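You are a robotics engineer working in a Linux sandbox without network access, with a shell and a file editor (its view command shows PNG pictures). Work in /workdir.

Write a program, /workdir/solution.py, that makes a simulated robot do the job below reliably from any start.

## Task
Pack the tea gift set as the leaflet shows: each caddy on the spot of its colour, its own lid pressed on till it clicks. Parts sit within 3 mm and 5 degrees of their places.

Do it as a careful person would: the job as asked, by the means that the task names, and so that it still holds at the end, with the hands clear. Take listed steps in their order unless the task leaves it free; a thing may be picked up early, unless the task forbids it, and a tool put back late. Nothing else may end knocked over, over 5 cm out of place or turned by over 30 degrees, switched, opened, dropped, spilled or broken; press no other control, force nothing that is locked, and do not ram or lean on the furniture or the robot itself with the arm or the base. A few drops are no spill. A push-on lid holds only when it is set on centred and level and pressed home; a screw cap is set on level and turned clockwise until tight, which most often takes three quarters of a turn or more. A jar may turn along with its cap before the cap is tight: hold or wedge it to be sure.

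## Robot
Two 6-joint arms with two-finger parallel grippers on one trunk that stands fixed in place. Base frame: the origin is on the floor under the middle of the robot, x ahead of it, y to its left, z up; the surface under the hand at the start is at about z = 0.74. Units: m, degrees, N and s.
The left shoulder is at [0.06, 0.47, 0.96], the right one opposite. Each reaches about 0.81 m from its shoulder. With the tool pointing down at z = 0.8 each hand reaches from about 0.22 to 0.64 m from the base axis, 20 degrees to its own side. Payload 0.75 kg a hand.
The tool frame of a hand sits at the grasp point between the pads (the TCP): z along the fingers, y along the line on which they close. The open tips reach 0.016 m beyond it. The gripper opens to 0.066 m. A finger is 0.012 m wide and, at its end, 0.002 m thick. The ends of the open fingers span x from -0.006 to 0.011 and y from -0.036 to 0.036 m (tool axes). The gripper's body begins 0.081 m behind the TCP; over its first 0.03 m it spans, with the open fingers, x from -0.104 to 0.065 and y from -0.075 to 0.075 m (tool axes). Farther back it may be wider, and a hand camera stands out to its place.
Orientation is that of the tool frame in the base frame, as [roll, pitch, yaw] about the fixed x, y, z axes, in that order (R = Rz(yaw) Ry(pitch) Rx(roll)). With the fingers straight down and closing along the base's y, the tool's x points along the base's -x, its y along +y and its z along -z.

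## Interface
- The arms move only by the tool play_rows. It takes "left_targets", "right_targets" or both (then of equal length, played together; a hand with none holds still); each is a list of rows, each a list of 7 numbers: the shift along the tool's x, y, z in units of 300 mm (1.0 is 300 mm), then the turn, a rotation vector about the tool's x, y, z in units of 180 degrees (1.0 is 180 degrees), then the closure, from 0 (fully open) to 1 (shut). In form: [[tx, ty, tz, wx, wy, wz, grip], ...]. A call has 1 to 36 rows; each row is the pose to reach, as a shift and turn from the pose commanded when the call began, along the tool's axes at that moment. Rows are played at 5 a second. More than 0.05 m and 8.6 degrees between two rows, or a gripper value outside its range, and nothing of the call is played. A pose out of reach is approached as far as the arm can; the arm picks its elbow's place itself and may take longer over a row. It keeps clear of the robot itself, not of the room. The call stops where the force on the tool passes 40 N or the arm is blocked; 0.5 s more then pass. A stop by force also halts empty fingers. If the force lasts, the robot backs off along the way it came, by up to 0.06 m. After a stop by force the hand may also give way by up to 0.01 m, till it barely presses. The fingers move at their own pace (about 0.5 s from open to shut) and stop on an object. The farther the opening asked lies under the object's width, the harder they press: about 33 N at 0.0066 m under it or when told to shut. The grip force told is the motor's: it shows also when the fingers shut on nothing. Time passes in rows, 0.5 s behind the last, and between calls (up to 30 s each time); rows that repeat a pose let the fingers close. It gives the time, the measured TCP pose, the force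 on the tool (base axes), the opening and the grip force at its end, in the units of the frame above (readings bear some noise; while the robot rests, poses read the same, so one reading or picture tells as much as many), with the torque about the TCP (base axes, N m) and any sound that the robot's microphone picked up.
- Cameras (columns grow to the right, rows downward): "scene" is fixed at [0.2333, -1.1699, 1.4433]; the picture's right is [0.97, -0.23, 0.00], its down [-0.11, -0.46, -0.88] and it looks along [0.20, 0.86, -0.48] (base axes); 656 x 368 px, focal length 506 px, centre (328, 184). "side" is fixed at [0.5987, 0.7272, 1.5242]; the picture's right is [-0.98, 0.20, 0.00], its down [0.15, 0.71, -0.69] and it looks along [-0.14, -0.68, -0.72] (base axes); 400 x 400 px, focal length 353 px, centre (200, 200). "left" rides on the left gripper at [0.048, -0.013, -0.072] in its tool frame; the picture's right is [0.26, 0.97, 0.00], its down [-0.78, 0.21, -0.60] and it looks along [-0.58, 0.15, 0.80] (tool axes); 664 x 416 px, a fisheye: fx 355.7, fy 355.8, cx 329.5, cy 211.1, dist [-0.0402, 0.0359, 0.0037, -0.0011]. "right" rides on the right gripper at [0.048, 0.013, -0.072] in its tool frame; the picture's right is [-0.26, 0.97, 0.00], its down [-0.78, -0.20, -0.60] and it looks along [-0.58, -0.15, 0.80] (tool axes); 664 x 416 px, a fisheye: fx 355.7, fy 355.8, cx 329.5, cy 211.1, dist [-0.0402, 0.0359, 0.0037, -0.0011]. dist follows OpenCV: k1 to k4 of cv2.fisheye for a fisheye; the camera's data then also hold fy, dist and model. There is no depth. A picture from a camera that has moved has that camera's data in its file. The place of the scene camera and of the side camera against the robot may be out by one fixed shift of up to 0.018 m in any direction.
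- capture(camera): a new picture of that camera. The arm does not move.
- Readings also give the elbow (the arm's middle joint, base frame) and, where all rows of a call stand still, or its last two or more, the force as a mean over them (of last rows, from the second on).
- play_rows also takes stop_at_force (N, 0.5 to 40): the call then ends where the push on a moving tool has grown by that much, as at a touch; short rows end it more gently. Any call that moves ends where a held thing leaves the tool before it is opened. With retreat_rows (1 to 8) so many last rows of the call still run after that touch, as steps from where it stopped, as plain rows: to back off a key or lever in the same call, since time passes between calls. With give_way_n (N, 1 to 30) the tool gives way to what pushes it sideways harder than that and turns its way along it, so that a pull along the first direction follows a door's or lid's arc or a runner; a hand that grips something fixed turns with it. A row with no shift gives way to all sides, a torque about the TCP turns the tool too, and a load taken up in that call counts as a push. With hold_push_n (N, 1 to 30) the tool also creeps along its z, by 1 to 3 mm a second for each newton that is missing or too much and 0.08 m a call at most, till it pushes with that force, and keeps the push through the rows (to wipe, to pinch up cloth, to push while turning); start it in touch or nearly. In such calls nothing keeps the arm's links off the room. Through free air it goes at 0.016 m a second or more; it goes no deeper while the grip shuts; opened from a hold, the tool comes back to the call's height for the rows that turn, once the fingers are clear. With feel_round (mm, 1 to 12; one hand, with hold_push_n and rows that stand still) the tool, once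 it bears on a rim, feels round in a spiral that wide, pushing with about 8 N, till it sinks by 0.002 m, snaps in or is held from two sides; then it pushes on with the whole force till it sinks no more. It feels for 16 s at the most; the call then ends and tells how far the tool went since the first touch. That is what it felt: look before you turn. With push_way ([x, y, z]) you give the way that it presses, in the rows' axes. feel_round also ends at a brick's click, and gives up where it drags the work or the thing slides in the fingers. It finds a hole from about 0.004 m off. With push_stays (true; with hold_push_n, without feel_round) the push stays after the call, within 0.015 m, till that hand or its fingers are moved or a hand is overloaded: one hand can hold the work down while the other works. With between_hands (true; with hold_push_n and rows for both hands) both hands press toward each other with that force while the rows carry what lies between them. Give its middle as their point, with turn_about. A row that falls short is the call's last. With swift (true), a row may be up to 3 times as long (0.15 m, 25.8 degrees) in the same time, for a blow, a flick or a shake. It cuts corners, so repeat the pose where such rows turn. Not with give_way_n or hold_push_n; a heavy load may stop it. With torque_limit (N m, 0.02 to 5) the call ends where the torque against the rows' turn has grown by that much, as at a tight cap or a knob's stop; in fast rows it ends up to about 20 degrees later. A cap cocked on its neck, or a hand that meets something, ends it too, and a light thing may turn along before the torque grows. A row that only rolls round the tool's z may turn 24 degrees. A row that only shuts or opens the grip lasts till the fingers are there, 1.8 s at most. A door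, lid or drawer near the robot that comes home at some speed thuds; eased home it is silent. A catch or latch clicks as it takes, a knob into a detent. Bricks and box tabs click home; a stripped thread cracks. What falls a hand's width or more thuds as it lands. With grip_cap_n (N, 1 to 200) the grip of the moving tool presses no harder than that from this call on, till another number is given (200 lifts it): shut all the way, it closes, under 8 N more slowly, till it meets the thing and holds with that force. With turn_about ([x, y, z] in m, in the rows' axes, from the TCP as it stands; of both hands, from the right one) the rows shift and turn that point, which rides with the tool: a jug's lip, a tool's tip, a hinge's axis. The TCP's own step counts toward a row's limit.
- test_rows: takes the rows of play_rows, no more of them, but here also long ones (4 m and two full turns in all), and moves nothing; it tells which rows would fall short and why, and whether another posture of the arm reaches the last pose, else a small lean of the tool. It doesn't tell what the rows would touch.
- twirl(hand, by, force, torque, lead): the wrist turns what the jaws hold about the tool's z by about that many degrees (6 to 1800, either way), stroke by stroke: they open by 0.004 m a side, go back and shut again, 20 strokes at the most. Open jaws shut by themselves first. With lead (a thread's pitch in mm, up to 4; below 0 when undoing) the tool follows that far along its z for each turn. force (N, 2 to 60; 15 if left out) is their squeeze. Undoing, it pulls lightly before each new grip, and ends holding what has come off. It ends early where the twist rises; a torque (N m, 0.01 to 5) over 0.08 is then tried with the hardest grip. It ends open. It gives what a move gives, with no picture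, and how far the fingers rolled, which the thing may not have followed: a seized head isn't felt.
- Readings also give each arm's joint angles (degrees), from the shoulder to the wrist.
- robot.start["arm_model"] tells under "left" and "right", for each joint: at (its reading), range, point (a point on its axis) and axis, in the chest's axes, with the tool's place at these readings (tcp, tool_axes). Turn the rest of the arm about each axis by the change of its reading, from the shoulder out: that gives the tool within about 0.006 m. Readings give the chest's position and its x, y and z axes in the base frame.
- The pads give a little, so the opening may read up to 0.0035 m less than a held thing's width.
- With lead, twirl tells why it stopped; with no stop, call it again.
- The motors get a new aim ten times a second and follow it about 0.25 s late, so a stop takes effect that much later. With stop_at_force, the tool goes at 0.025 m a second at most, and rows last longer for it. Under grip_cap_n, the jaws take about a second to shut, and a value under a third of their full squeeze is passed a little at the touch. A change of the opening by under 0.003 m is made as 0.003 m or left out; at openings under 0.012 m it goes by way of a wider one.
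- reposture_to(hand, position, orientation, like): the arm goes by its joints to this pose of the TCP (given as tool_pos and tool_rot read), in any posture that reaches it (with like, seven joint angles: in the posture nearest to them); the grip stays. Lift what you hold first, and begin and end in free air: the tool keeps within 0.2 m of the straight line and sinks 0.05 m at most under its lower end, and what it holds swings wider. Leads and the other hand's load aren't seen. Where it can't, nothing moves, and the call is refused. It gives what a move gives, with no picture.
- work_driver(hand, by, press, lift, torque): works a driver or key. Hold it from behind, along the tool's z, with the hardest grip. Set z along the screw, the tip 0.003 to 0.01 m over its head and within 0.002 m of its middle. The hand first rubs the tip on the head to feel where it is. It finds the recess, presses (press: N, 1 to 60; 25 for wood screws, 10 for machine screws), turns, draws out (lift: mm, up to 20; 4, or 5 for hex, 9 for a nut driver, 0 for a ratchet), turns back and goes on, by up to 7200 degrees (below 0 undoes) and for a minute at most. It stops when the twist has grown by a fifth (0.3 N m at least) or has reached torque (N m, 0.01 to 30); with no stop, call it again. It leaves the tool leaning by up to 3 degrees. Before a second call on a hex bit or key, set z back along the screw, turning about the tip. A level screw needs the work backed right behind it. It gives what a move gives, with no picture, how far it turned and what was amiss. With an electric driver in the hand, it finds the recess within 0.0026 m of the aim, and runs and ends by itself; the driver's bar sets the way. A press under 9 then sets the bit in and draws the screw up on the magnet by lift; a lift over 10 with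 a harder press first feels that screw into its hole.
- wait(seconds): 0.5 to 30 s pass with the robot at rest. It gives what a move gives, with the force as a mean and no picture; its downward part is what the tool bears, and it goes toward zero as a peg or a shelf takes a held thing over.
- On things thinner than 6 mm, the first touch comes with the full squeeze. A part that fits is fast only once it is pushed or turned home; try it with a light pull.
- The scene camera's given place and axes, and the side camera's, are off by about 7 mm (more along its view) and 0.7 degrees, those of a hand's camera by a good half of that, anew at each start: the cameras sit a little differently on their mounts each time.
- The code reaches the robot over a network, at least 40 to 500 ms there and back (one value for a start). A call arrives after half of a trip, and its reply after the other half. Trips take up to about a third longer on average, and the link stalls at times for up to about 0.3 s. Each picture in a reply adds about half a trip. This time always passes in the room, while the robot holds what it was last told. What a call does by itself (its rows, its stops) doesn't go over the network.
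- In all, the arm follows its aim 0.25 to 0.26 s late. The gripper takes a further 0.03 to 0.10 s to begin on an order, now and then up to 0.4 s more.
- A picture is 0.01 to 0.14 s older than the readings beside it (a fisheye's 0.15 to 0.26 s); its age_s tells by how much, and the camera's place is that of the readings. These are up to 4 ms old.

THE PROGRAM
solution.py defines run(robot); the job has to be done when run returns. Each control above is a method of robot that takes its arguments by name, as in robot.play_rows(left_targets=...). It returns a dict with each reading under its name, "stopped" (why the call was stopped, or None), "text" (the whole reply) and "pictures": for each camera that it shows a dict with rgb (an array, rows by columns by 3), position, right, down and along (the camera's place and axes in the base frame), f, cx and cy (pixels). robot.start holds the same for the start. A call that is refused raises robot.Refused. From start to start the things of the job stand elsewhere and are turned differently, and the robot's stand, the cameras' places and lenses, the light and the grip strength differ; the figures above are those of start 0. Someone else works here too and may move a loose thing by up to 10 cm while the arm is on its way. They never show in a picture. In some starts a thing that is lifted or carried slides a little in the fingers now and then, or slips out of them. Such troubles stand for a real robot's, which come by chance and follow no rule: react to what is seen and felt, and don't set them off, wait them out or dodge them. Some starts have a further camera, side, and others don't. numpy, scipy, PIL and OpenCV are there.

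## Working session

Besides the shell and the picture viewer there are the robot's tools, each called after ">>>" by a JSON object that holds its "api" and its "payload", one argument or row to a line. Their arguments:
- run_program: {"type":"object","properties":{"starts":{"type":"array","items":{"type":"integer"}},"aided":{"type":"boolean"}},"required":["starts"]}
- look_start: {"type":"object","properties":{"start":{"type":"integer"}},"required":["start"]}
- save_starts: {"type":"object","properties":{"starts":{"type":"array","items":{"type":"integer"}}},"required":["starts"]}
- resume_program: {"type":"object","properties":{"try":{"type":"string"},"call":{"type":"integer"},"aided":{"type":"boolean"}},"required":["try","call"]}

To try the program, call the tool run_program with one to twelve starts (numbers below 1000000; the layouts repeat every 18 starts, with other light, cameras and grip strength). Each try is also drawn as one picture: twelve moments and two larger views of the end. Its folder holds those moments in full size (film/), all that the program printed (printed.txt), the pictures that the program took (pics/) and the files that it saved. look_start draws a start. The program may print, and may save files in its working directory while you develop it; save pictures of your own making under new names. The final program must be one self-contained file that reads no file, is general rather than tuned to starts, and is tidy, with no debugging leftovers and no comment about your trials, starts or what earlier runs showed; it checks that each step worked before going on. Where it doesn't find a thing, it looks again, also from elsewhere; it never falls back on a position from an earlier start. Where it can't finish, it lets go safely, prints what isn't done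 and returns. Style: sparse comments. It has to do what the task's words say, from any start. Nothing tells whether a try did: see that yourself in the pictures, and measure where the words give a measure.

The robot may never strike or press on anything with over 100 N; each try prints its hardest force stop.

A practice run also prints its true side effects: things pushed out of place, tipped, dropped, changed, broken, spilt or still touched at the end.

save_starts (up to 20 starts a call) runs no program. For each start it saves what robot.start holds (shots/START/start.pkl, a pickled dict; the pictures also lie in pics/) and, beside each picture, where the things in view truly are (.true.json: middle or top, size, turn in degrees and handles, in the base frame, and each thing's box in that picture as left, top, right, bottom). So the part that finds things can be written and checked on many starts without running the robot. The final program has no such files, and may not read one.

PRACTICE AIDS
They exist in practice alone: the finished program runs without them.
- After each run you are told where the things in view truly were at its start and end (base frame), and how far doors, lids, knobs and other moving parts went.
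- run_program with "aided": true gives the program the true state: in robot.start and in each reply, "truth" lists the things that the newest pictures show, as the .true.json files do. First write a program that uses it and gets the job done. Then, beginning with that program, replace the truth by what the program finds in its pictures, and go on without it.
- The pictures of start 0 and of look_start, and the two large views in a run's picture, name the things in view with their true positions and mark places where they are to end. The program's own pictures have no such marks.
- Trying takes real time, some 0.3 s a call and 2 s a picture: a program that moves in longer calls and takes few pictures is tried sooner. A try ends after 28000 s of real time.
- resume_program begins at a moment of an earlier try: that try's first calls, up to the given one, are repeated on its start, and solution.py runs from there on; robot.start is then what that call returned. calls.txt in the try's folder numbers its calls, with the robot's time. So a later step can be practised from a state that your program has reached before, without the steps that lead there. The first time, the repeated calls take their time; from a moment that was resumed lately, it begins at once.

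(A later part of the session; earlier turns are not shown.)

```bash
cd /workdir; cat src/c_vision.py; cat src/b_shape.py | head -160; cat exp/log.py
```

```text
# ---------------------------------------------------------------- pictures and model fitting

def tones(rgb):
    """Log brightness and two log colour ratios."""
    v = np.log(np.maximum(rgb, 0) + 10.0)
    return np.stack([v.mean(-1), v[..., 0] - v[..., 1], v[..., 2] - (v[..., 0] + v[..., 1]) / 2], -1)


DARK = 36
MATERIAL = {name: k for k, name in enumerate([*PALETTE, *MIXTURES])}
SHADES = np.array([np.resize([MATERIAL[n] for n in MIXTURES.get(name, [name])], 4) for name in MATERIAL])
USUAL = np.array([p[:3] for p in PALETTE.values()], float)
TONE = tones(USUAL)
TONE_WIDTH = np.array([p[3:] for p in PALETTE.values()], float)


def misfit(tone, material, shaded=False):
    off = (tone[..., None, :] - TONE[SHADES[material]]) / TONE_WIDTH[SHADES[material]]
    if shaded:
        off[..., 0] = np.maximum(off[..., 0], -1.5)
    return np.square(off).sum(-1).min(-1)


class Frame:
    """A pose within a parent frame, perhaps with a solid shape."""

    def __init__(self, T, parent=None, shape=None):
        self.T, self.parent, self.shape = T, parent, shape

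    @property
    def world(self):
        return self.T if self.parent is None else self.parent.world @ self.T

    def within(self, other):
        return self is other or (self.parent is not None and self.parent.within(other))


class View:
    """One fisheye picture, the frame of the camera that took it, and the fingers in front of it."""

    def __init__(self, picture, frame, fingers, gain):
        self.frame, self.fingers = frame, fingers
        self.focal = np.array([picture["f"], picture.get("fy", picture["f"])])
        self.centre = np.array([picture["cx"], picture["cy"]]) - 0.5
        self.dist = np.asarray(picture.get("dist", np.zeros(4)), float)
        light = cv2.GaussianBlur(np.square(picture["rgb"], dtype=np.float32), (0, 0), 0.6)
        self.image = np.uint16(128 * np.sqrt(light))
        self.size, self.gain = np.array(light.shape[1::-1]), gain

    def moved(self, hand):
        """The same camera and fingers with the hand at another pose."""
        view, hand = copy.copy(self), Frame(hand)
        view.frame = Frame(self.frame.T, hand)
        view.fingers = [Frame(finger.T, hand, finger.shape) for finger in self.fingers]
        return view

    def grid(self, step):
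        return np.stack(np.meshgrid(*(np.arange(step / 2 - 0.5, n, step) for n in self.size)), -1)

    def weigh(self):
        """Rates each pixel for each material against the bare ground."""
        tone = np.float32(tones(cv2.resize(self.image, self.size // 2, interpolation=cv2.INTER_AREA) * self.gain / 128))
        off = [np.square((tone - np.float32(usual)) / np.float32(width)).sum(-1) for usual, width in zip(TONE, TONE_WIDTH)]
        likeness = [np.exp(np.minimum.reduce([off[k] for k in shades]) / -12) for shades in SHADES]
        ground = np.maximum(likeness[MATERIAL["mat"]], likeness[MATERIAL["table"]]).clip(0.2)
        self.evidence = np.int8([100 * cv2.dilate(layer - ground, np.ones((2, 2))) for layer in likeness])
        self.clear = np.ones(ground.shape, bool)
        self.mask([])

    def mask(self, known):
        """Leaves what the fingers and known bodies cover out of searches."""
        grid = self.grid(6)
        covered = np.isfinite(self.cast(self.rays(grid.reshape(-1, 2)), known)[0]).reshape(grid.shape[:2])
        self.clear &= cv2.resize(covered.astype(np.float32), self.size // 2) < 0.3

    def shows(self, body):
        centre = apply(body.world, body.shape.middle)
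        off = math.asin(min(1.0, body.shape.radius / norm(centre - self.eye))) / DEG
        return off > 60 or angle(centre - self.eye, self.frame.world[:3, 2]) < 62 + off

    def _bent(self, theta):
        return theta * np.polyval([*self.dist[::-1], 1], theta * theta)

    def project(self, points):
        T = self.frame.world
        local = (points - T[:3, 3]) @ T[:3, :3]
        off = np.maximum(np.hypot(local[..., 0], local[..., 1]), 1e-9)
        theta = np.minimum(np.arctan2(off, local[..., 2]), 1.4)
        return local[..., :2] * (self._bent(theta) / off)[..., None] * self.focal + self.centre

    def rays(self, pixels):
        flat = (pixels - self.centre) / self.focal
        bent = np.maximum(np.hypot(flat[..., 0], flat[..., 1]), 1e-9)
        table = np.linspace(0, 1.4, 400)
        theta = np.interp(bent, self._bent(table), table)
        local = np.concatenate([flat * (np.sin(theta) / bent)[..., None], np.cos(theta)[..., None]], -1)
        return local @ self.frame.world[:3, :3].T

    @property
    def eye(self):
        return self.frame.world[:3, 3]

    def inside(self, pixels, margin=2):
        return np.all((pixels >= margin) & (pixels <= self.size - 1 - margin), -1)

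    def sample(self, pixels):
        flat = pixels.reshape(-1, 2).astype(np.float32)
        padded = np.vstack([flat, np.zeros((512 - len(flat) % 512, 2), np.float32)]).reshape(-1, 512, 2)
        values = cv2.remap(self.image, padded, None, cv2.INTER_LINEAR, borderMode=cv2.BORDER_REPLICATE)
        return values.reshape(-1, 3)[:len(flat)].reshape(*pixels.shape[:-1], 3) * self.gain / 128

    def cast(self, rays, scene):
        """Depth, material and index of the body that each ray meets first."""
        depth = np.full(len(rays), np.inf)
        material, owner = np.zeros(len(rays), int), np.full(len(rays), -1)
        for k, body in enumerate([*scene, *self.fingers]):
            T = body.world
            d, m = body.shape.cast((self.eye - T[:3, 3]) @ T[:3, :3], rays @ T[:3, :3])
            nearer = d < depth
            depth[nearer], material[nearer], owner[nearer] = d[nearer], m[nearer], k
        return depth, material, owner


class Edges:
    """The colour edges of one body that a view should show, and where they were found."""

    def __init__(self, view, body, scene, reach):
        self.view, self.body, self.reach = view, body, reach
        T = body.world
        points, tangents = body.shape.outline(apply(inv(T), view.eye))
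        world = apply(T, points)
        pixels = view.project(world)
        keep = np.flatnonzero(view.inside(pixels, 5))
        distance = np.linalg.norm(world[keep] - view.eye, axis=1)
        keep = keep[view.cast(unit(world[keep] - view.eye), scene)[0] > distance - 1.5 * MM]
        along = view.project(world[keep] + MM * tangents[keep] @ T[:3, :3].T) - pixels[keep]
        normals = unit(along)[:, ::-1] * [1, -1]
        probes = pixels[keep, None] + np.array([-2.6, -0.7, 0.7, 2.6])[:, None] * normals[:, None]
        sides, owners = (a.reshape(-1, 4) for a in view.cast(view.rays(probes.reshape(-1, 2)), scene)[1:])
        own = owners == [*scene, *view.fingers].index(body)
        clean = (sides[:, 0] == sides[:, 1]) & (sides[:, 2] == sides[:, 3]) & (sides[:, 1] != sides[:, 2])
        clean &= ((sides != MATERIAL["hidden"]) & (own | (sides != MATERIAL["finger"]))).all(1)
        clean &= own.any(1) & (np.linalg.norm(along, axis=1) > 0.15)
        cells = np.column_stack([np.round(pixels[keep] / 4), sides[:, 1:3].min(1), sides[:, 1:3].max(1)])[clean]
        chosen = np.flatnonzero(clean)[np.unique(cells, axis=0, return_index=True)[1]]
        self.points, self.pixels = points[keep][chosen], pixels[keep][chosen]
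        self.normals, self.sides, self.own = normals[chosen], sides[chosen, 1:3], own[chosen, 1:3]
        self._search(int(reach))

    def _search(self, reach):
        steps = np.arange(-reach - 3, reach + 4, dtype=float)
        line = self.pixels[:, None] + steps[:, None] * self.normals[:, None]
        across = self.normals[:, None, ::-1] * [1.3, -1.3]
        rgb = sum(self.view.sample(line + k * across) for k in (-1, 0, 1)) / 3
        tone = tones(rgb)
        before, after = (tone[:, :-6] + tone[:, 1:-5]) / 2, (tone[:, 6:] + tone[:, 5:-1]) / 2
        first, second = self.sides[:, :1], self.sides[:, 1:]
        fits, crossed = (misfit(before, first), misfit(after, second)), (misfit(before, second), misfit(after, first))
        # What lies behind a body may be in deep shade, so long as it differs from the body.
        cost = sum(np.where(self.own[:, k, None] | (crossed[k] < fits[1 - k] + 6), fits[k],
                            misfit(side, self.sides[:, k, None], True)) for k, side in enumerate((before, after)))
        swapped = sum(crossed)
        slope = np.linalg.norm(np.square(rgb[:, 2:]) - np.square(rgb[:, :-2]), axis=2)
        low, mid, high = slope[:, 1:-3], slope[:, 2:-2], slope[:, 3:-1]
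        contrast = np.linalg.norm((after - before) * [1, 1.5, 1.5], axis=2)
        good = (mid >= low) & (mid > high) & (mid > 350) & (contrast > 0.1) & (cost < 22) & (cost < swapped + 1)
        good &= self.view.inside(line[:, 3:-3], 3)
        score = cost - 8 * np.minimum(contrast, 0.6) + 4 * np.square(steps[3:-3] / reach)
        best = np.where(good, score, np.inf).argmin(1) if len(good) else np.zeros(0, int)
        each = np.arange(len(best))
        low, mid, high = low[each, best], mid[each, best], high[each, best]
        self.offsets = steps[3:-3][best] + 0.5 * (high - low) / np.maximum(2 * mid - low - high, 1e-6)
        self.found = good[each, best]
        self.expected = int(np.sum(self.found | (rgb[:, reach:reach + 7].mean(2).max(1) > DARK)))

    def residuals(self):
        """Pixel residuals, their gradients by the world points, and those points."""
        world = apply(self.body.world, self.points[self.found])
        moved = self.view.project(world + np.vstack([np.zeros(3), 1e-5 * np.eye(3)])[:, None])
        along = ((moved - self.pixels[self.found]) * self.normals[self.found]).sum(2)
        return along[0] - self.offsets[self.found], (along[1:] - along[0]).T / 1e-5, world

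    def matched(self, within=1.5):
        return int((np.abs(self.residuals()[0]) < within).sum())


def fit(views, scene, reaches, free, cov):
    """Moves the free frames, within their joint covariance, till the bodies' edges match the views.

    reaches tells for each body how many pixels off its edges may be at first.
    Returns the edges and the frames' new covariance.
    """
    start, prior = [frame.T for frame in free], np.linalg.inv(cov)
    passes = 2 + max(0, math.ceil(math.log(max(reaches.values(), default=3) / 5, 1.8)))
    edges, info = [], prior
    for level in range(passes):
        edges = [Edges(view, body, scene, max(3, reach / 1.8 ** level))
                 for view in views for body, reach in reaches.items()]
        for share in np.geomspace(1 / 2, 1 / 6, 4):
            info = prior.copy()
            pull = prior @ np.concatenate([gap(T, frame.T) for T, frame in zip(start, free)])
            for edge in (e for e in edges if e.found.any()):
                residual, gradient, world = edge.residuals()
                J = np.zeros((len(residual), len(pull)))
                for k, frame in enumerate(free):
                    sign = edge.body.within(frame) - edge.view.frame.within(frame)
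                    if sign:
                        R = np.eye(3) if frame.parent is None else frame.parent.world[:3, :3]
                        lever = np.cross(world - frame.world[:3, 3], gradient)
                        J[:, 6 * k:6 * k + 6] = sign * np.hstack([gradient @ R, lever @ R])
                width = max(0.6, share * edge.reach)
                weight = 1 / np.square(1 + np.square(residual / (2 * width))) / (0.5 + len(residual) / 60)
                info += (J.T * weight) @ J
                pull -= J.T @ (weight * residual)
            for frame, step in zip(free, np.linalg.solve(info, pull).reshape(-1, 6)):
                frame.T = nudged(frame.T, step)
    return edges, np.linalg.inv(info)


def agreement(views, shape, poses, skip=1):
    """How well the views' colours bear out the shape at each pose, from -1 to 1."""
    R, total, count = poses[:, :3, :3], np.zeros(len(poses)), np.zeros(len(poses))
    middles = R @ shape.middle + poses[:, :3, 3]
    for view in views:
        distance = np.linalg.norm(view.eye - middles, axis=1)
        seen = np.flatnonzero(view.inside(view.project(middles), -20) & (distance < 0.55))
        nearest = (np.einsum("nij,ni->nj", R[seen], view.eye - middles[seen]) @ DIRECTIONS.T).argmax(1)
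        for k in np.unique(nearest):
            group, (points, material) = seen[nearest == k], shape.look(k)
            pixels = view.project(points[::skip] @ R[group].transpose(0, 2, 1) + poses[group, None, :3, 3])
            x, y = np.moveaxis(np.clip(pixels / 2 + 0.25, 0, view.size // 2 - 1).astype(int), -1, 0)
            weight = (view.inside(pixels) & view.clear[y, x]) * skip * np.minimum(0.33 / distance[group, None], 1) ** 2
            total[group] += (view.evidence[material[::skip], y, x] * weight).sum(1)
            count[group] += weight.sum(1)
    return total / 100 / (count + 16)

# ---------------------------------------------------------------- solid models

DIRECTIONS = np.array([[math.sqrt(1 - z * z) * math.cos(2.4 * k), math.sqrt(1 - z * z) * math.sin(2.4 * k), z]
                       for k, z in enumerate(np.linspace(-0.99, 0.99, 100))])


class Shape:
    """A union of convex prisms and upright cone sections, given in millimetres."""

    def __init__(self):
        self.prisms, self.cones, self.lines, self.circles = [], [], [], []

    def prism(self, near, far, material, cap=None, edges=True):
        """A solid between two matching polygons; cap is the far face's material."""
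        near, far = np.array(near, float) * MM, np.array(far, float) * MM
        inside = np.vstack([near, far]).mean(0)
        count = len(near)
        faces = [near, far] + [np.array([near[i - 1], near[i], far[i], far[i - 1]]) for i in range(count)]
        planes = []
        for k, face in enumerate(faces):
            normal = unit(np.cross(face, np.roll(face, -1, 0)).sum(0))
            normal *= np.sign(normal @ (face.mean(0) - inside))
            planes.append([*normal, normal @ face.mean(0), MATERIAL[cap if k == 1 and cap else material]])
        self.prisms.append((np.array(planes), np.vstack([near, far])))
        if edges:
            for i in range(count):
                self.lines += [(near[i - 1], near[i]), (far[i - 1], far[i]), (near[i], far[i])]
        return self

    def box(self, xs, ys, zs, material, top=None, edges=True):
        outline = [(xs[0], ys[0]), (xs[1], ys[0]), (xs[1], ys[1]), (xs[0], ys[1])]
        return self.prism([(*p, zs[0]) for p in outline], [(*p, zs[1]) for p in outline], material, top, edges)

    def cone(self, zs, radii, material, top=None, bottom=None, at=(0, 0), rims=(0, 1)):
        self.cones.append([*np.multiply([*at, *zs, *radii], MM),
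                           *(MATERIAL[m or material] for m in (material, top, bottom))])
        self.circles += [np.multiply([*at, zs[k], radii[k]], MM) for k in rims]
        return self

    def done(self, step):
        width = max([len(p) for p, _ in self.prisms], default=0)
        self.planes = np.array([np.resize(p, (width, 5)) for p, _ in self.prisms])
        self.cones = np.array(self.cones).reshape(-1, 9)
        self.step = step * MM
        points, tangents = [np.zeros((0, 3))], [np.zeros((0, 3))]
        for a, b in self.lines:
            count = int(norm(b - a) / self.step + 0.3)
            points.append(a + np.outer((np.arange(count) + 0.5) / max(count, 1), b - a))
            tangents.append(np.tile(unit(b - a), (count, 1)))
        for x, y, z, radius in self.circles:
            turn = np.linspace(0, 2 * np.pi, 48, endpoint=False)
            points.append(np.column_stack([x + radius * np.cos(turn), y + radius * np.sin(turn), z + 0 * turn]))
            tangents.append(np.column_stack([-np.sin(turn), np.cos(turn), 0 * turn]))
        self.points, self.tangents = np.vstack(points), np.vstack(tangents)
        corners = [c for _, c in self.prisms]
        for x, y, z0, z1, r0, r1, *_ in self.cones:
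            corners.append([[x - max(r0, r1), y - max(r0, r1), z0], [x + max(r0, r1), y + max(r0, r1), z1]])
        corners = np.vstack(corners)
        self.low, self.high = corners.min(0), corners.max(0)
        self.middle, self.radius = (self.low + self.high) / 2, norm(self.high - self.low) / 2
        self.looks = {}
        return self

    def distance(self, points):
        """A lower bound of each point's distance from the solid."""
        nearest = np.full(len(points), np.inf)
        if len(self.planes):
            nearest = (self.planes[..., :3] @ points.T - self.planes[..., 3:4]).max(1).min(0)
        if len(self.cones):
            x, y, z0, z1, r0, r1 = self.cones.T[:6, :, None]
            px, py, pz = points.T
            radial = np.hypot(px - x, py - y) - r0 - (r1 - r0) * np.clip((pz - z0) / (z1 - z0), 0, 1)
            nearest = np.minimum(nearest, np.maximum(radial, np.maximum(z0 - pz, pz - z1)).min(0))
        return nearest

    def skin(self, step):
        """Points along all of the solid's edges."""
        turn = np.linspace(0, 2 * np.pi, 20, endpoint=False)
        points = [np.column_stack([x + r * np.cos(turn), y + r * np.sin(turn), z + 0 * turn])
                  for x, y, z0, z1, r0, r1, *_ in self.cones for z, r in ((z0, r0), (z1, r1))]
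        for _, corners in self.prisms:
            near, far = np.split(corners, 2)
            for a, b in zip([*near, *far, *near], [*np.roll(near, 1, 0), *np.roll(far, 1, 0), *far]):
                points.append(np.linspace(a, b, math.ceil(norm(b - a) / step) + 1))
        points = np.vstack(points)
        return points[np.unique(np.round(points / min(step / 2, 2 * MM)), axis=0, return_index=True)[1]]

    def look(self, k):
        """Surface points seen from direction k and their materials, small areas favoured."""
        if k not in self.looks:
            grid = np.stack(np.meshgrid(*[np.linspace(-1, 1, 70)] * 2, [0]), -1).reshape(-1, 3)
            eye = self.middle + 0.35 * DIRECTIONS[k]
            rays = unit(self.middle + self.radius * grid @ swing(UP, DIRECTIONS[k]).T - eye)
            depth, material = self.cast(eye, rays)
            hit = np.flatnonzero(np.isfinite(depth) & (material > MATERIAL["hidden"]))
            hit = hit[np.argsort(material[hit], kind="stable")]
            share = np.cumsum(np.bincount(material[hit])[material[hit]] ** -0.5)
            hit = hit[np.searchsorted(share, (np.arange(48) + 0.5) / 48 * share[-1])]
            self.looks[k] = eye + depth[hit, None] * rays[hit], material[hit]
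        return self.looks[k]

    def outline(self, eye):
        """Edge samples with tangents, including the cones' silhouettes as seen from eye."""
        points, tangents = [self.points], [self.tangents]
        for x, y, z0, z1, r0, r1, *_ in self.cones:
            count = int((z1 - z0) / self.step + 0.5)
            reach = math.hypot(eye[0] - x, eye[1] - y)
            radius = r0 + (r1 - r0) * (eye[2] - z0) / (z1 - z0)
            if count == 0 or reach <= abs(radius):
                continue
            for sign in (-1, 1):
                turn = math.atan2(eye[1] - y, eye[0] - x) + sign * math.acos(radius / reach)
                a, b = (np.array([x + r * math.cos(turn), y + r * math.sin(turn), z]) for r, z in ((r0, z0), (r1, z1)))
                points.append(a + np.outer((np.arange(count) + 0.5) / count, b - a))
                tangents.append(np.tile(unit(b - a), (count, 1)))
        return np.vstack(points), np.vstack(tangents)

    def cast(self, eye, rays):
        """Distance to the first hit along each ray, and the material there."""
        depth, material = np.full(len(rays), np.inf), np.zeros(len(rays), int)
        rays = np.where(np.abs(rays) < 1e-9, 1e-9, rays)
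        a, b = (self.low - eye) / rays, (self.high - eye) / rays
        near = np.flatnonzero(np.maximum(np.minimum(a, b).max(1), 0) <= np.maximum(a, b).min(1))
        if len(near) == 0:
            return depth, material
        rays, hits, kinds = rays[near], [], []
        with np.errstate(divide="ignore", invalid="ignore"):
            if len(self.planes):
                slope = np.einsum("mkj,nj->kmn", self.planes[..., :3], rays, optimize=True)
                reach = (self.planes[..., 3] - self.planes[..., :3] @ eye).T[..., None] / slope
                enter = np.where(slope < 0, reach, -np.inf)
                first, leave = enter.max(0), np.where(slope > 0, reach, np.inf).min(0)
                hits.append(np.where((first <= leave) & (first > 0), first, np.inf))
                kinds.append(np.take_along_axis(self.planes[..., 4], enter.argmax(0), 1))
            if len(self.cones):
                x, y, z0, z1, r0, r1, side, top, bottom = self.cones.T[..., None]
                ex, ey, slope = eye[0] - x, eye[1] - y, (r1 - r0) / (z1 - z0)
                radius = r0 + slope * (eye[2] - z0)
                dx, dy, dz = rays.T
                qa = dx * dx + dy * dy - (slope * dz) ** 2
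                qb = ex * dx + ey * dy - radius * slope * dz
                t = (-qb - np.sqrt(qb * qb - qa * (ex * ex + ey * ey - radius * radius))) / qa
                z = eye[2] + t * dz
                hits.append(np.where((t > 0) & (z >= z0) & (z <= z1), t, np.inf))
                kinds.append(side + 0 * dz)
                for level, radius, kind in ((z1, r1, top), (z0, r0, bottom)):
                    t = (level - eye[2]) / dz
                    hits.append(np.where((t > 0) & (np.hypot(ex + t * dx, ey + t * dy) <= radius), t, np.inf))
                    kinds.append(kind + 0 * dz)
        hits, kinds = np.vstack(hits), np.vstack(kinds)
        first, each = hits.argmin(0), np.arange(len(near))
        depth[near], material[near] = hits[first, each], kinds[first, each]
        return depth, material


# ---- dev only
import pickle, os, re, time, traceback
np.set_printoptions(precision=1, suppress=True, linewidth=200)
START = int((re.findall(r'start(\d+)', os.getcwd()) or [0])[-1])
import sys
def tag(name):
    f=sys._getframe(2); N=[]
    while f: N.append(f.f_code.co_name); f=f.f_back
    return (name,*[n for n in N[::-1] if n in ('survey','search','pick','place','recover','inspect','watch','travel','settle','jaws','check_hold','carry','line_up','press','rest','release','withdraw','park','sync','sits','vantage','audit')])
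class Rec:
    def __init__(s, r): s.r, s.start, s.log, s.truth, s.t = r, r.start, [], {}, 0
    def __getattr__(s, n):
        def call(**k):
            try: rep = getattr(s.r, n)(**k)
            except s.r.Refused as e:
                say('REFUSED', n, e); raise
            s.log.append((n, k, {**rep, 'tag': tag(n), 'pictures': {c: {a: b for a, b in p.items() if a != 'rgb'} for c, p in (rep.get('pictures') or {}).items()}}))
            s.t = rep.get('time', s.t)
            if rep.get('truth'): s.truth = rep['truth']
            if rep.get('stopped'): say('STOP', n, rep['stopped'])
            extra = [l for l in rep['text'].split('\n') if not re.match(r'\s*(time|left[_ ]|right[_ ]|chest|picture|truth|(left|right) joints allow|$)', l)]
            if extra and n != 'capture': say('TEXT', ' | '.join(extra)[:160])
            return rep
        return call if n != 'Refused' else s.r.Refused
OUT = open('dev.txt', 'w') if 'NOFILE' not in globals() else None
def say(*a):
    line = f'[{POS.i if "POS" in globals() else len(REC.log)} {REC.t:.0f}s] ' + ' '.join(map(str, a))
    if OUT: OUT.write(line + '\n'); OUT.flush()
    else: print(line)
def mmdeg(g): return np.r_[g[:3] / MM, g[3:] / DEG].round(1)
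def wrap(cls, name, after=None, before=None):
    f = getattr(cls, name)
    def g(self, *a, **k):
        b = before(self, *a, **k) if before else None
        try: r = f(self, *a, **k)
        except Trouble as e:
            pass
            raise
        if after: after(self, b, r, *a, **k)
        return r
    setattr(cls, name, g)
def truth_gap(w, th):
    C = [t for t in REC.truth or [] if all(x in t['name'] for x in th.kind.name.split()) and ('lid' in t['name']) == (th.kind.family == 'lid')]
    if not C: return ''
    o = w.tray.T[:3, 3] + 0; true = np.array([.54 + .05 * round((o[0] - .54) / .05), -.02 + .05 * round((o[1] + .02) / .05), MAT_Z])
    c = apply(inv(w.tray.T), th.centre) + true; t = min(C, key=lambda t: norm(t['centre'] - c))
    return f"est-true {((c - t['centre']) / MM).round(1)} tilt {tilt_of(th.world):.1f}/{t['tilt']}"
def held_state(w, b, r, arm):
    th = arm.held; say(' hold', f'{th.matched}/{th.expected}', 'moved', mmdeg(gap(th.T, b)), f'w {arm.width * 1e3:.1f}', truth_gap(w, th))
def released(w, b, r, arm, target, *a):
    say(' released', f'{b.matched}/{b.expected}', 'off', mmdeg(gap(b.T, aligned(b.kind, target.world, b.T))), truth_gap(w, b))
wrap(Handler, 'pick', before=lambda w, th, hop: say('PICK', th.kind.name, hop.arm.side, f'lean {180 - tilt_of(hop.grip.T):.0f} x {hop.grip.T[0, 3] * 1e3:.0f} cost {hop.cost:.1f}', 'final' if hop.final else f'relay {(hop.target[:3, 3] * 1e3).round()}', 'at', (th.centre * 1e3).round(), 'q', (hop.arm.joints(hop.hand) / DEG).round()))
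wrap(Handler, 'watch', before=lambda w, arm, th: th.T, after=lambda w, b, r, arm, th: say(' watch', f'{th.matched}/{th.expected}', 'moved', mmdeg(gap(th.T, b)), truth_gap(w, th)))
wrap(Handler, 'check_hold', before=lambda w, arm: arm.held.T, after=held_state)
wrap(Handler, 'release', before=lambda w, arm, *a: arm.held, after=released)
wrap(Handler, 'grasp', before=lambda w, arm, th, wd: sys._getframe(2).f_code.co_name == 'release' and say('ADJUST', th.kind.name, f'{th.matched}/{th.expected}', mmdeg(gap(th.T, aligned(th.kind, sys._getframe(2).f_locals['target'].world, th.T)))[:3], truth_gap(w, th)))
wrap(Packer, 'read_tray', after=lambda w, b, r: say('MAT', mmdeg(gap(w.mat.T, w.tray.T @ pose([-.055, 0, 0]))), w.colours, 'worst', sorted([(truth_gap(w, t), t.kind.name) for t in w.things if t.kind in w.wanted and truth_gap(w, t)], key=lambda e: -max(abs(float(x)) for x in re.findall(r'-?[\d.]+', e[0].split('[')[1].split(']')[0])))[:3]))
wrap(Packer, 'finish', before=lambda w: say('FINISH', 'MB', __import__('resource').getrusage(0).ru_maxrss // 1024, 'unfilled', [p.kind.name for p in w.unfilled()], 'failures', sum(p.failures for s in w.steps for p in s), 'lag', [((a.lag - LAG) / DEG).round(1).tolist() for a in w.arms], 'tray moved', w.tray and mmdeg(gap(w.tray.T, w.mat.T @ pose([.055, 0, 0])))))
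wrap(Packer, 'sits', after=lambda w, b, r, th, goal: say('SITS' if r else 'NOT SEATED', th.kind.name, np.array(misplacement(th, goal)) * [1e3, 1e3, 1], f'{th.matched}/{th.expected}', truth_gap(w, th)))
_must = must
def must(c, o):
    if not c: say('TROUBLE', o)
    _must(c, o)
wrap(Scout, 'discover', before=lambda w, *a: (set(t for t in w.things if not t.lost), time.process_time()), after=lambda w, b, r, *a: say('FOUND', [(t.kind.name[:8], *(t.centre[:2] * 1e3).round().astype(int).tolist(), round(tilt_of(t.T))) for t in w.things if t not in b[0] and not t.lost and t.kind in w.wanted], 'missing', [k.name for k in w.missing()], f'{time.process_time() - b[1]:.0f}s'))
wrap(Arm, 'settle', before=lambda a, *x, **k: len(REC.log), after=lambda a, b, r, T, *x, **k: say('  settle', len(REC.log) - b, np.array(a.miss(T)) / MM, mmdeg(gap(a.hand.T, T))[3:]))
wrap(Scout, 'vantage', after=lambda w, b, r, arm, th: say(' vantage', arm.side, th.kind.name, r, (arm.hand.T[:3, 3] * 1e3).round()))
wrap(Packer, 'audit', after=lambda w, b, r: say('AUDIT', [(p.kind.name[:7], round(misplacement(p.thing, p)[0] * 1e3, 1), f'{p.thing.matched}/{p.thing.expected}') for s in w.steps for p in s if p.thing in w.things]))
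wrap(Arm, 'press', after=lambda a, b, r, T, F, p: say('  press', F, mmdeg(gap(a.hand.T, T)), 'F', a.reply.get(a.side + '_mean force'), 'q', (a.q / DEG).round()))
wrap(Arm, 'rest', before=lambda a: a.hand.T, after=lambda a, b, r: say('  rest', mmdeg(gap(a.hand.T, b))))
wrap(Arm, 'jaws', before=lambda a, o: a.hand.T, after=lambda a, b, r, o: say('  jaws', f'{o * 1e3:.0f} -> {a.width * 1e3:.1f}', a.reply[a.side + '_finger_force'], mmdeg(gap(a.hand.T, b))))
_run = run
def run(robot):
    global REC
    REC = Rec(robot)
    try: _run(REC)
    except Exception:
        say('CRASH', ' / '.join(l.strip() for l in traceback.format_exc().split('\n') if 'File' in l or l[:1] not in ' ')[-700:]); print('CRASH')
    finally:
        if OUT: pickle.dump((robot.start, REC.log), open('calls.pkl', 'wb')); pickle.dump(SNAPS, open('snaps.pkl', 'wb'))
SNAPS = []
def kind_key(th):
    return next((k for k, v in globals().items() if v is th.kind), None) or next(f'{n}[{k!r}]' if n != 'HOLDERS' else f'HOLDERS[{"LONG" if k is LONG else "SHORT"}]' for n in ('CADDIES', 'CLOSED', 'LIDS', 'HOLDERS') for k, v in globals()[n].items() if v is th.kind)
def snap(w, b, r, view):
    if not hasattr(view, 'call'): return
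    held = [a.held for a in w.arms]
    SNAPS.append(dict(call=view.call, now=POS.i if 'POS' in globals() else len(REC.log), side=view.arm.side, gain=view.gain, camera=view.frame.T, hand=view.frame.parent.T, fingers=[f.T for f in view.fingers],
                      other=[f.world for f in w.other(view.arm).body()], things=[(kind_key(t), t.world, t.expected, t.matched, t in held, bool(t.packed), t.lost) for t in w.surroundings + w.things]))
wrap(World, 'learn', after=snap)
wrap(World, 'view', after=lambda w, b, r, *a: setattr(r, 'call', POS.i if 'POS' in globals() else len(REC.log)))
```

```bash
cd /workdir; cat src/a_geom.py src/p0_palette.py; cat ed.py st.sh mk.sh; tail -60 runs/022_start71/dev.txt | cut -c1-220
```

```text
"""Packs the tea gift set: dividers, caddies, lids, cups, cover."""
import contextlib
import copy
import itertools
import math

import cv2
import numpy as np
from scipy.spatial.transform import Rotation

MM = 0.001
DEG = math.pi / 180
TABLE_Z = 0.740
MAT_Z = 0.749
UP = np.array([0.0, 0.0, 1.0])


# ---------------------------------------------------------------- geometry

def rot(vector):
    return cv2.Rodrigues(np.array(vector, float))[0]


def rot_x(degrees):
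    return rot([degrees * DEG, 0, 0])


def rot_y(degrees):
    return rot([0, degrees * DEG, 0])


def rot_z(degrees):
    return rot([0, 0, degrees * DEG])


def rotvec(R):
    return Rotation.from_matrix(R).as_rotvec()


def pose(position=(0, 0, 0), R=None):
    T = np.eye(4)
    T[:3, 3] = position
    if R is not None:
        T[:3, :3] = R
    return T


def inv(T):
    return pose(-T[:3, :3].T @ T[:3, 3], T[:3, :3].T)


def apply(T, points):
    return np.asarray(points, float) @ T[:3, :3].T + T[:3, 3]


def shifted(T, shift):
    return pose(T[:3, 3] + shift, T[:3, :3])


def nudged(T, step):
    """T after a shift and a turn about its own origin, both in the parent's axes."""
    return pose(T[:3, 3] + step[:3], rot(step[3:]) @ T[:3, :3])


def gap(A, B):
    """The step that nudges B onto A."""
    return np.concatenate([A[:3, 3] - B[:3, 3], rotvec(A[:3, :3] @ B[:3, :3].T)])


def unit(v):
    v = np.asarray(v, float)
    return v / np.maximum(np.linalg.norm(v, axis=-1, keepdims=True), 1e-12)


def norm(v):
    return float(np.linalg.norm(v))


def angle(a, b):
    return math.acos(np.clip(unit(a) @ unit(b), -1, 1)) / DEG


def heading(v):
    return math.atan2(v[1], v[0]) / DEG


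def swing(a, b):
    """The smallest rotation that takes direction a to direction b."""
    axis = np.cross(a, b)
    if norm(axis) < 1e-9:
        axis = np.cross(a, [0.6, 0.8, 0.1])
    return rot(unit(axis) * angle(a, b) * DEG)


def spread(x, y, z, roll, pitch, yaw):
    """A pose covariance from deviations in millimetres and degrees."""
    return np.diag(np.square([x * MM, y * MM, z * MM, roll * DEG, pitch * DEG, yaw * DEG]))


def carrying(lever):
    """Turns a small step of a body into that of a point which it carries at the lever's end."""
    return np.block([[np.eye(3), np.cross(np.eye(3), lever).T], [np.zeros((3, 3)), np.eye(3)]])


# Usual colour of each surface, and how far its three tones may stray.
PALETTE = {
    "any": (90, 90, 90, 9.0, 9.0, 9.0),
    "hidden": (30, 30, 30, 9.0, 9.0, 9.0),
    "finger": (28, 27, 25, 0.35, 0.08, 0.11),
    "mat": (101, 104, 102, 0.28, 0.06, 0.07),
    "table": (127, 95, 58, 0.30, 0.08, 0.16),
    "holder": (79, 65, 47, 0.38, 0.08, 0.10),
    "cream": (170, 158, 133, 0.32, 0.06, 0.08),
    "gold": (114, 86, 37, 0.35, 0.08, 0.17),
    "red": (77, 28, 27, 0.45, 0.23, 0.14),
    "green": (35, 72, 46, 0.30, 0.19, 0.11),
    "blue": (33, 56, 98, 0.30, 0.16, 0.21),
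    "orange": (152, 78, 34, 0.28, 0.10, 0.23),
    "black": (29, 28, 29, 0.35, 0.07, 0.09),
    "label": (125, 118, 100, 0.30, 0.09, 0.11),
    "tin": (90, 86, 79, 0.38, 0.10, 0.16),
    "lining": (45, 45, 42, 0.50, 0.10, 0.14),
    "tea": (34, 39, 24, 0.35, 0.08, 0.14),
    "china": (124, 126, 122, 0.30, 0.05, 0.08),
    "rim": (166, 168, 169, 0.25, 0.05, 0.07),
    "bowl": (80, 83, 80, 0.32, 0.05, 0.07),
    "stripe": (64, 74, 96, 0.35, 0.11, 0.19),
}
COLOURS = ("green", "blue", "orange", "black")
MIXTURES = {"spot": COLOURS, "mouth": ("lining", "tea"), **{colour + " side": (colour, "label") for colour in COLOURS}}
def edit(path, *pairs):
    p='/workdir/src/'+path+'.py' if '/' not in path else '/workdir/'+path; s=open(p).read()
    for a,b in zip(pairs[::2],pairs[1::2]):
        if isinstance(a,tuple):
            i=s.index(a[0]); j=s.index(a[1],i) if a[1] else len(s); s=s[:i]+b+s[j:]; continue
        assert s.count(a)==1,(path,a,s.count(a))
        s=s.replace(a,b)
    open(p,'w').write(s)
#!/bin/bash
for r in runs/$1*; do echo "== $r"; grep -E "TROUBLE|NOT SEATED|STOP|CRASH|FINISH|REFUSED|FOUND" $r/dev.txt | tail -n +2 | sed 's/the commanded pose is now the measured one//; s/play_rows stopped in //' | cut -c1-${2:-150} | awk '{k=$0; sub(/^\[[^]]*\] /,"",k); if(k!=p) print; p=k}' | head -${3:-14}; done
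#!/bin/bash
# usage: mk.sh parts... (names in src/ or paths) -> solution.py
cd /workdir; : > solution.py
for p in "$@"; do if [ -f src/$p.py ]; then cat src/$p.py >> solution.py; else cat $p >> solution.py; fi; done
python -c "import ast;ast.parse(open('/workdir/solution.py').read())" && wc -l solution.py
[590 1298s] TEXT stops so far: 1, the hardest at 40 N
[590 1298s]   jaws 41 -> 48.6 33.0 [ 1.9 -0.8  0.5 -0.1 -0.5 -0.4]
[591 1299s] TEXT stops so far: 1, the hardest at 40 N
[592 1299s]  hold 106/131 moved [-0.5 -0.2 -0.1  0.2 -0.1 -0.1] w 48.6 est-true [7.9 7.2 0. ] tilt 0.4/1
[593 1307s] TEXT stops so far: 1, the hardest at 40 N
[594 1307s]  hold 110/129 moved [ 0.  -0.1 -0.1  0.1  0.1 -0. ] w 48.6 est-true [ 8.2  7.5 -0.4] tilt 1.0/1
[595 1310s] TEXT stops so far: 1, the hardest at 40 N
[595 1310s]   settle 1 [0.9 1.2] [-0.1 -0.1  0.1]
[596 1310s]  hold 106/127 moved [ 0.1 -0.  -0.   0.1  0.1 -0. ] w 48.6 est-true [ 8.4  8.1 -0.4] tilt 0.1/0
[597 1312s] TEXT stops so far: 1, the hardest at 40 N
[598 1314s] TEXT stops so far: 1, the hardest at 40 N
[598 1314s]   settle 2 [0.4 0.2] [-0.4  0.2  0.1]
[599 1316s] TEXT stops so far: 1, the hardest at 40 N
[599 1316s]   jaws 66 -> 65.9 0.0 [-0.1 -0.  -0.   0.1  0.1 -0. ]
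[601 1320s] TEXT stops so far: 1, the hardest at 40 N
[602 1320s]  released 112/116 off [-0.4 -0.2 -0.1  0.   0.  -0. ] est-true [ 8.6  7.8 -0.7] tilt 0.0/0
[602 1320s] SITS cup [ 0.5 -0.1  0. ] 112/116 est-true [ 8.6  7.8 -0.6] tilt 0.0/0
[603 1324s] TEXT stops so far: 1, the hardest at 40 N
[603 1324s]  vantage left tray True [472.  72. 944.]
[605 1330s] TEXT stops so far: 1, the hardest at 40 N
[606 1338s] TEXT stops so far: 1, the hardest at 40 N
[606 1338s]  vantage right tray True [472.   9. 888.]
[607 1338s] AUDIT [('long di', 0.2, '14/19'), ('short d', 0.3, '15/24'), ('short d', 0.6, '17/19'), ('short d', 0.4, '16/19'), ('green c', 0.3, '14/15'), ('blue ca', 1.0, '30/37'), ('orange ', 1.1, '32/38'), ('black c', 
[607 1338s] PICK cover right lean 46 x -2 cost 2.2 final at [ 506. -378.  802.] q [  20.   15.  128. -109.   18.   71.]
[608 1345s] TEXT stops so far: 1, the hardest at 40 N
[609 1345s]  watch 177/180 moved [ 0.1 -0.1  0.  -0.  -0.  -0. ] est-true [ 8.8  7.5 -1. ] tilt 0.0/0
[610 1348s] TEXT stops so far: 1, the hardest at 40 N
[611 1348s]  watch 140/150 moved [ 0. -0.  0.  0. -0. -0.] est-true [ 8.7  7.5 -1. ] tilt 0.0/0
[612 1350s] TEXT stops so far: 1, the hardest at 40 N
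[613 1352s] TEXT stops so far: 1, the hardest at 40 N
[613 1352s]   settle 2 [0.3 0.8] [ 0.   0.1 -0.1]
[614 1353s] TEXT stops so far: 1, the hardest at 40 N
[614 1353s]   jaws 4 -> 11.6 26.9 [ 1.2 -1.5 -0.2  0.1 -0.1 -0.2]
[615 1355s] TEXT stops so far: 1, the hardest at 40 N
[616 1355s]  hold 64/75 moved [ 1.2 -0.8  0.6  0.1 -0.4 -0.6] w 11.6 est-true [ 8.6  7.7 -1. ] tilt 0.2/0
[617 1365s] TEXT stops so far: 1, the hardest at 40 N
[618 1370s] TEXT stops so far: 1, the hardest at 40 N
[618 1370s]  vantage left cover True [518. 126. 975.]
[620 1370s]  hold 190/240 moved [ 0.1  0.1 -0.2 -0.1  0.3  0.2] w 11.6 est-true [ 8.1  7.8 -1.8] tilt 0.2/0
[621 1375s] TEXT stops so far: 1, the hardest at 40 N
[622 1377s] TEXT stops so far: 1, the hardest at 40 N
[623 1378s] TEXT stops so far: 1, the hardest at 40 N
[624 1380s] TEXT stops so far: 1, the hardest at 40 N
[624 1380s]   settle 4 [ 0.7 -0.5] [-0.1  0.1 -0.1]
[626 1380s]  hold 184/220 moved [ 0.  -0.1  0.   0.   0.  -0. ] w 11.6 est-true [ 8.2  7.  -2.3] tilt 0.1/0
[627 1384s] TEXT stops so far: 1, the hardest at 40 N
[629 1384s]  hold 179/204 moved [-0.4  0.   0.3  0.  -0.1  0. ] w 11.6 est-true [ 8.5  7.4 -1.8] tilt 0.4/0
[630 1389s] TEXT stops so far: 1, the hardest at 40 N
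[630 1389s]   press 3 [-0.6 -0.3 -0.9  0.2  0.2  0.1] F [-1.76, -1.59, 7.5] q [ 45.  54.  52.  -7.  28. -48.]
[632 1389s]  hold 169/187 moved [ 0.4 -0.1 -0.2  0.   0.2 -0.1] w 11.6 est-true [ 8.8  7.7 -1.5] tilt 0.1/0
[633 1393s] TEXT stops so far: 1, the hardest at 40 N
[633 1393s]   rest [-0.   0.4  0.5 -0.   0.  -0. ]
[634 1395s] TEXT stops so far: 1, the hardest at 40 N
[634 1395s]   jaws 30 -> 29.7 0.1 [ 0.9  0.7  1.   0.3 -0.3  0. ]
[635 1397s] TEXT stops so far: 1, the hardest at 40 N
[637 1397s]  released 237/247 off [-0.1  0.  -0.2  0.1  0.   0.1] est-true [ 8.9  8.  -1.2] tilt 0.1/0
[637 1397s] SITS cover [0.1 0.  0.1] 237/247 est-true [ 8.9  8.  -1.1] tilt 0.0/0
[637 1397s] FINISH MB 608 unfilled [] failures 1 lag [[[-0.1, 0.5, -0.8, -0.3, 0.1, 0.0], [-0.2, 0.5, -0.5, -0.2, 0.5, 0.2]], [[-0.1, -0.1, -0.1, -0.1, -0.1, -0.2], [0.0, 0.2, -0.0, 0.0, 0.2, -0.0]]] tray moved [-8.5 -7.
[638 1405s] TEXT stops so far: 1, the hardest at 40 N
[639 1411s] TEXT stops so far: 1, the hardest at 40 N
```

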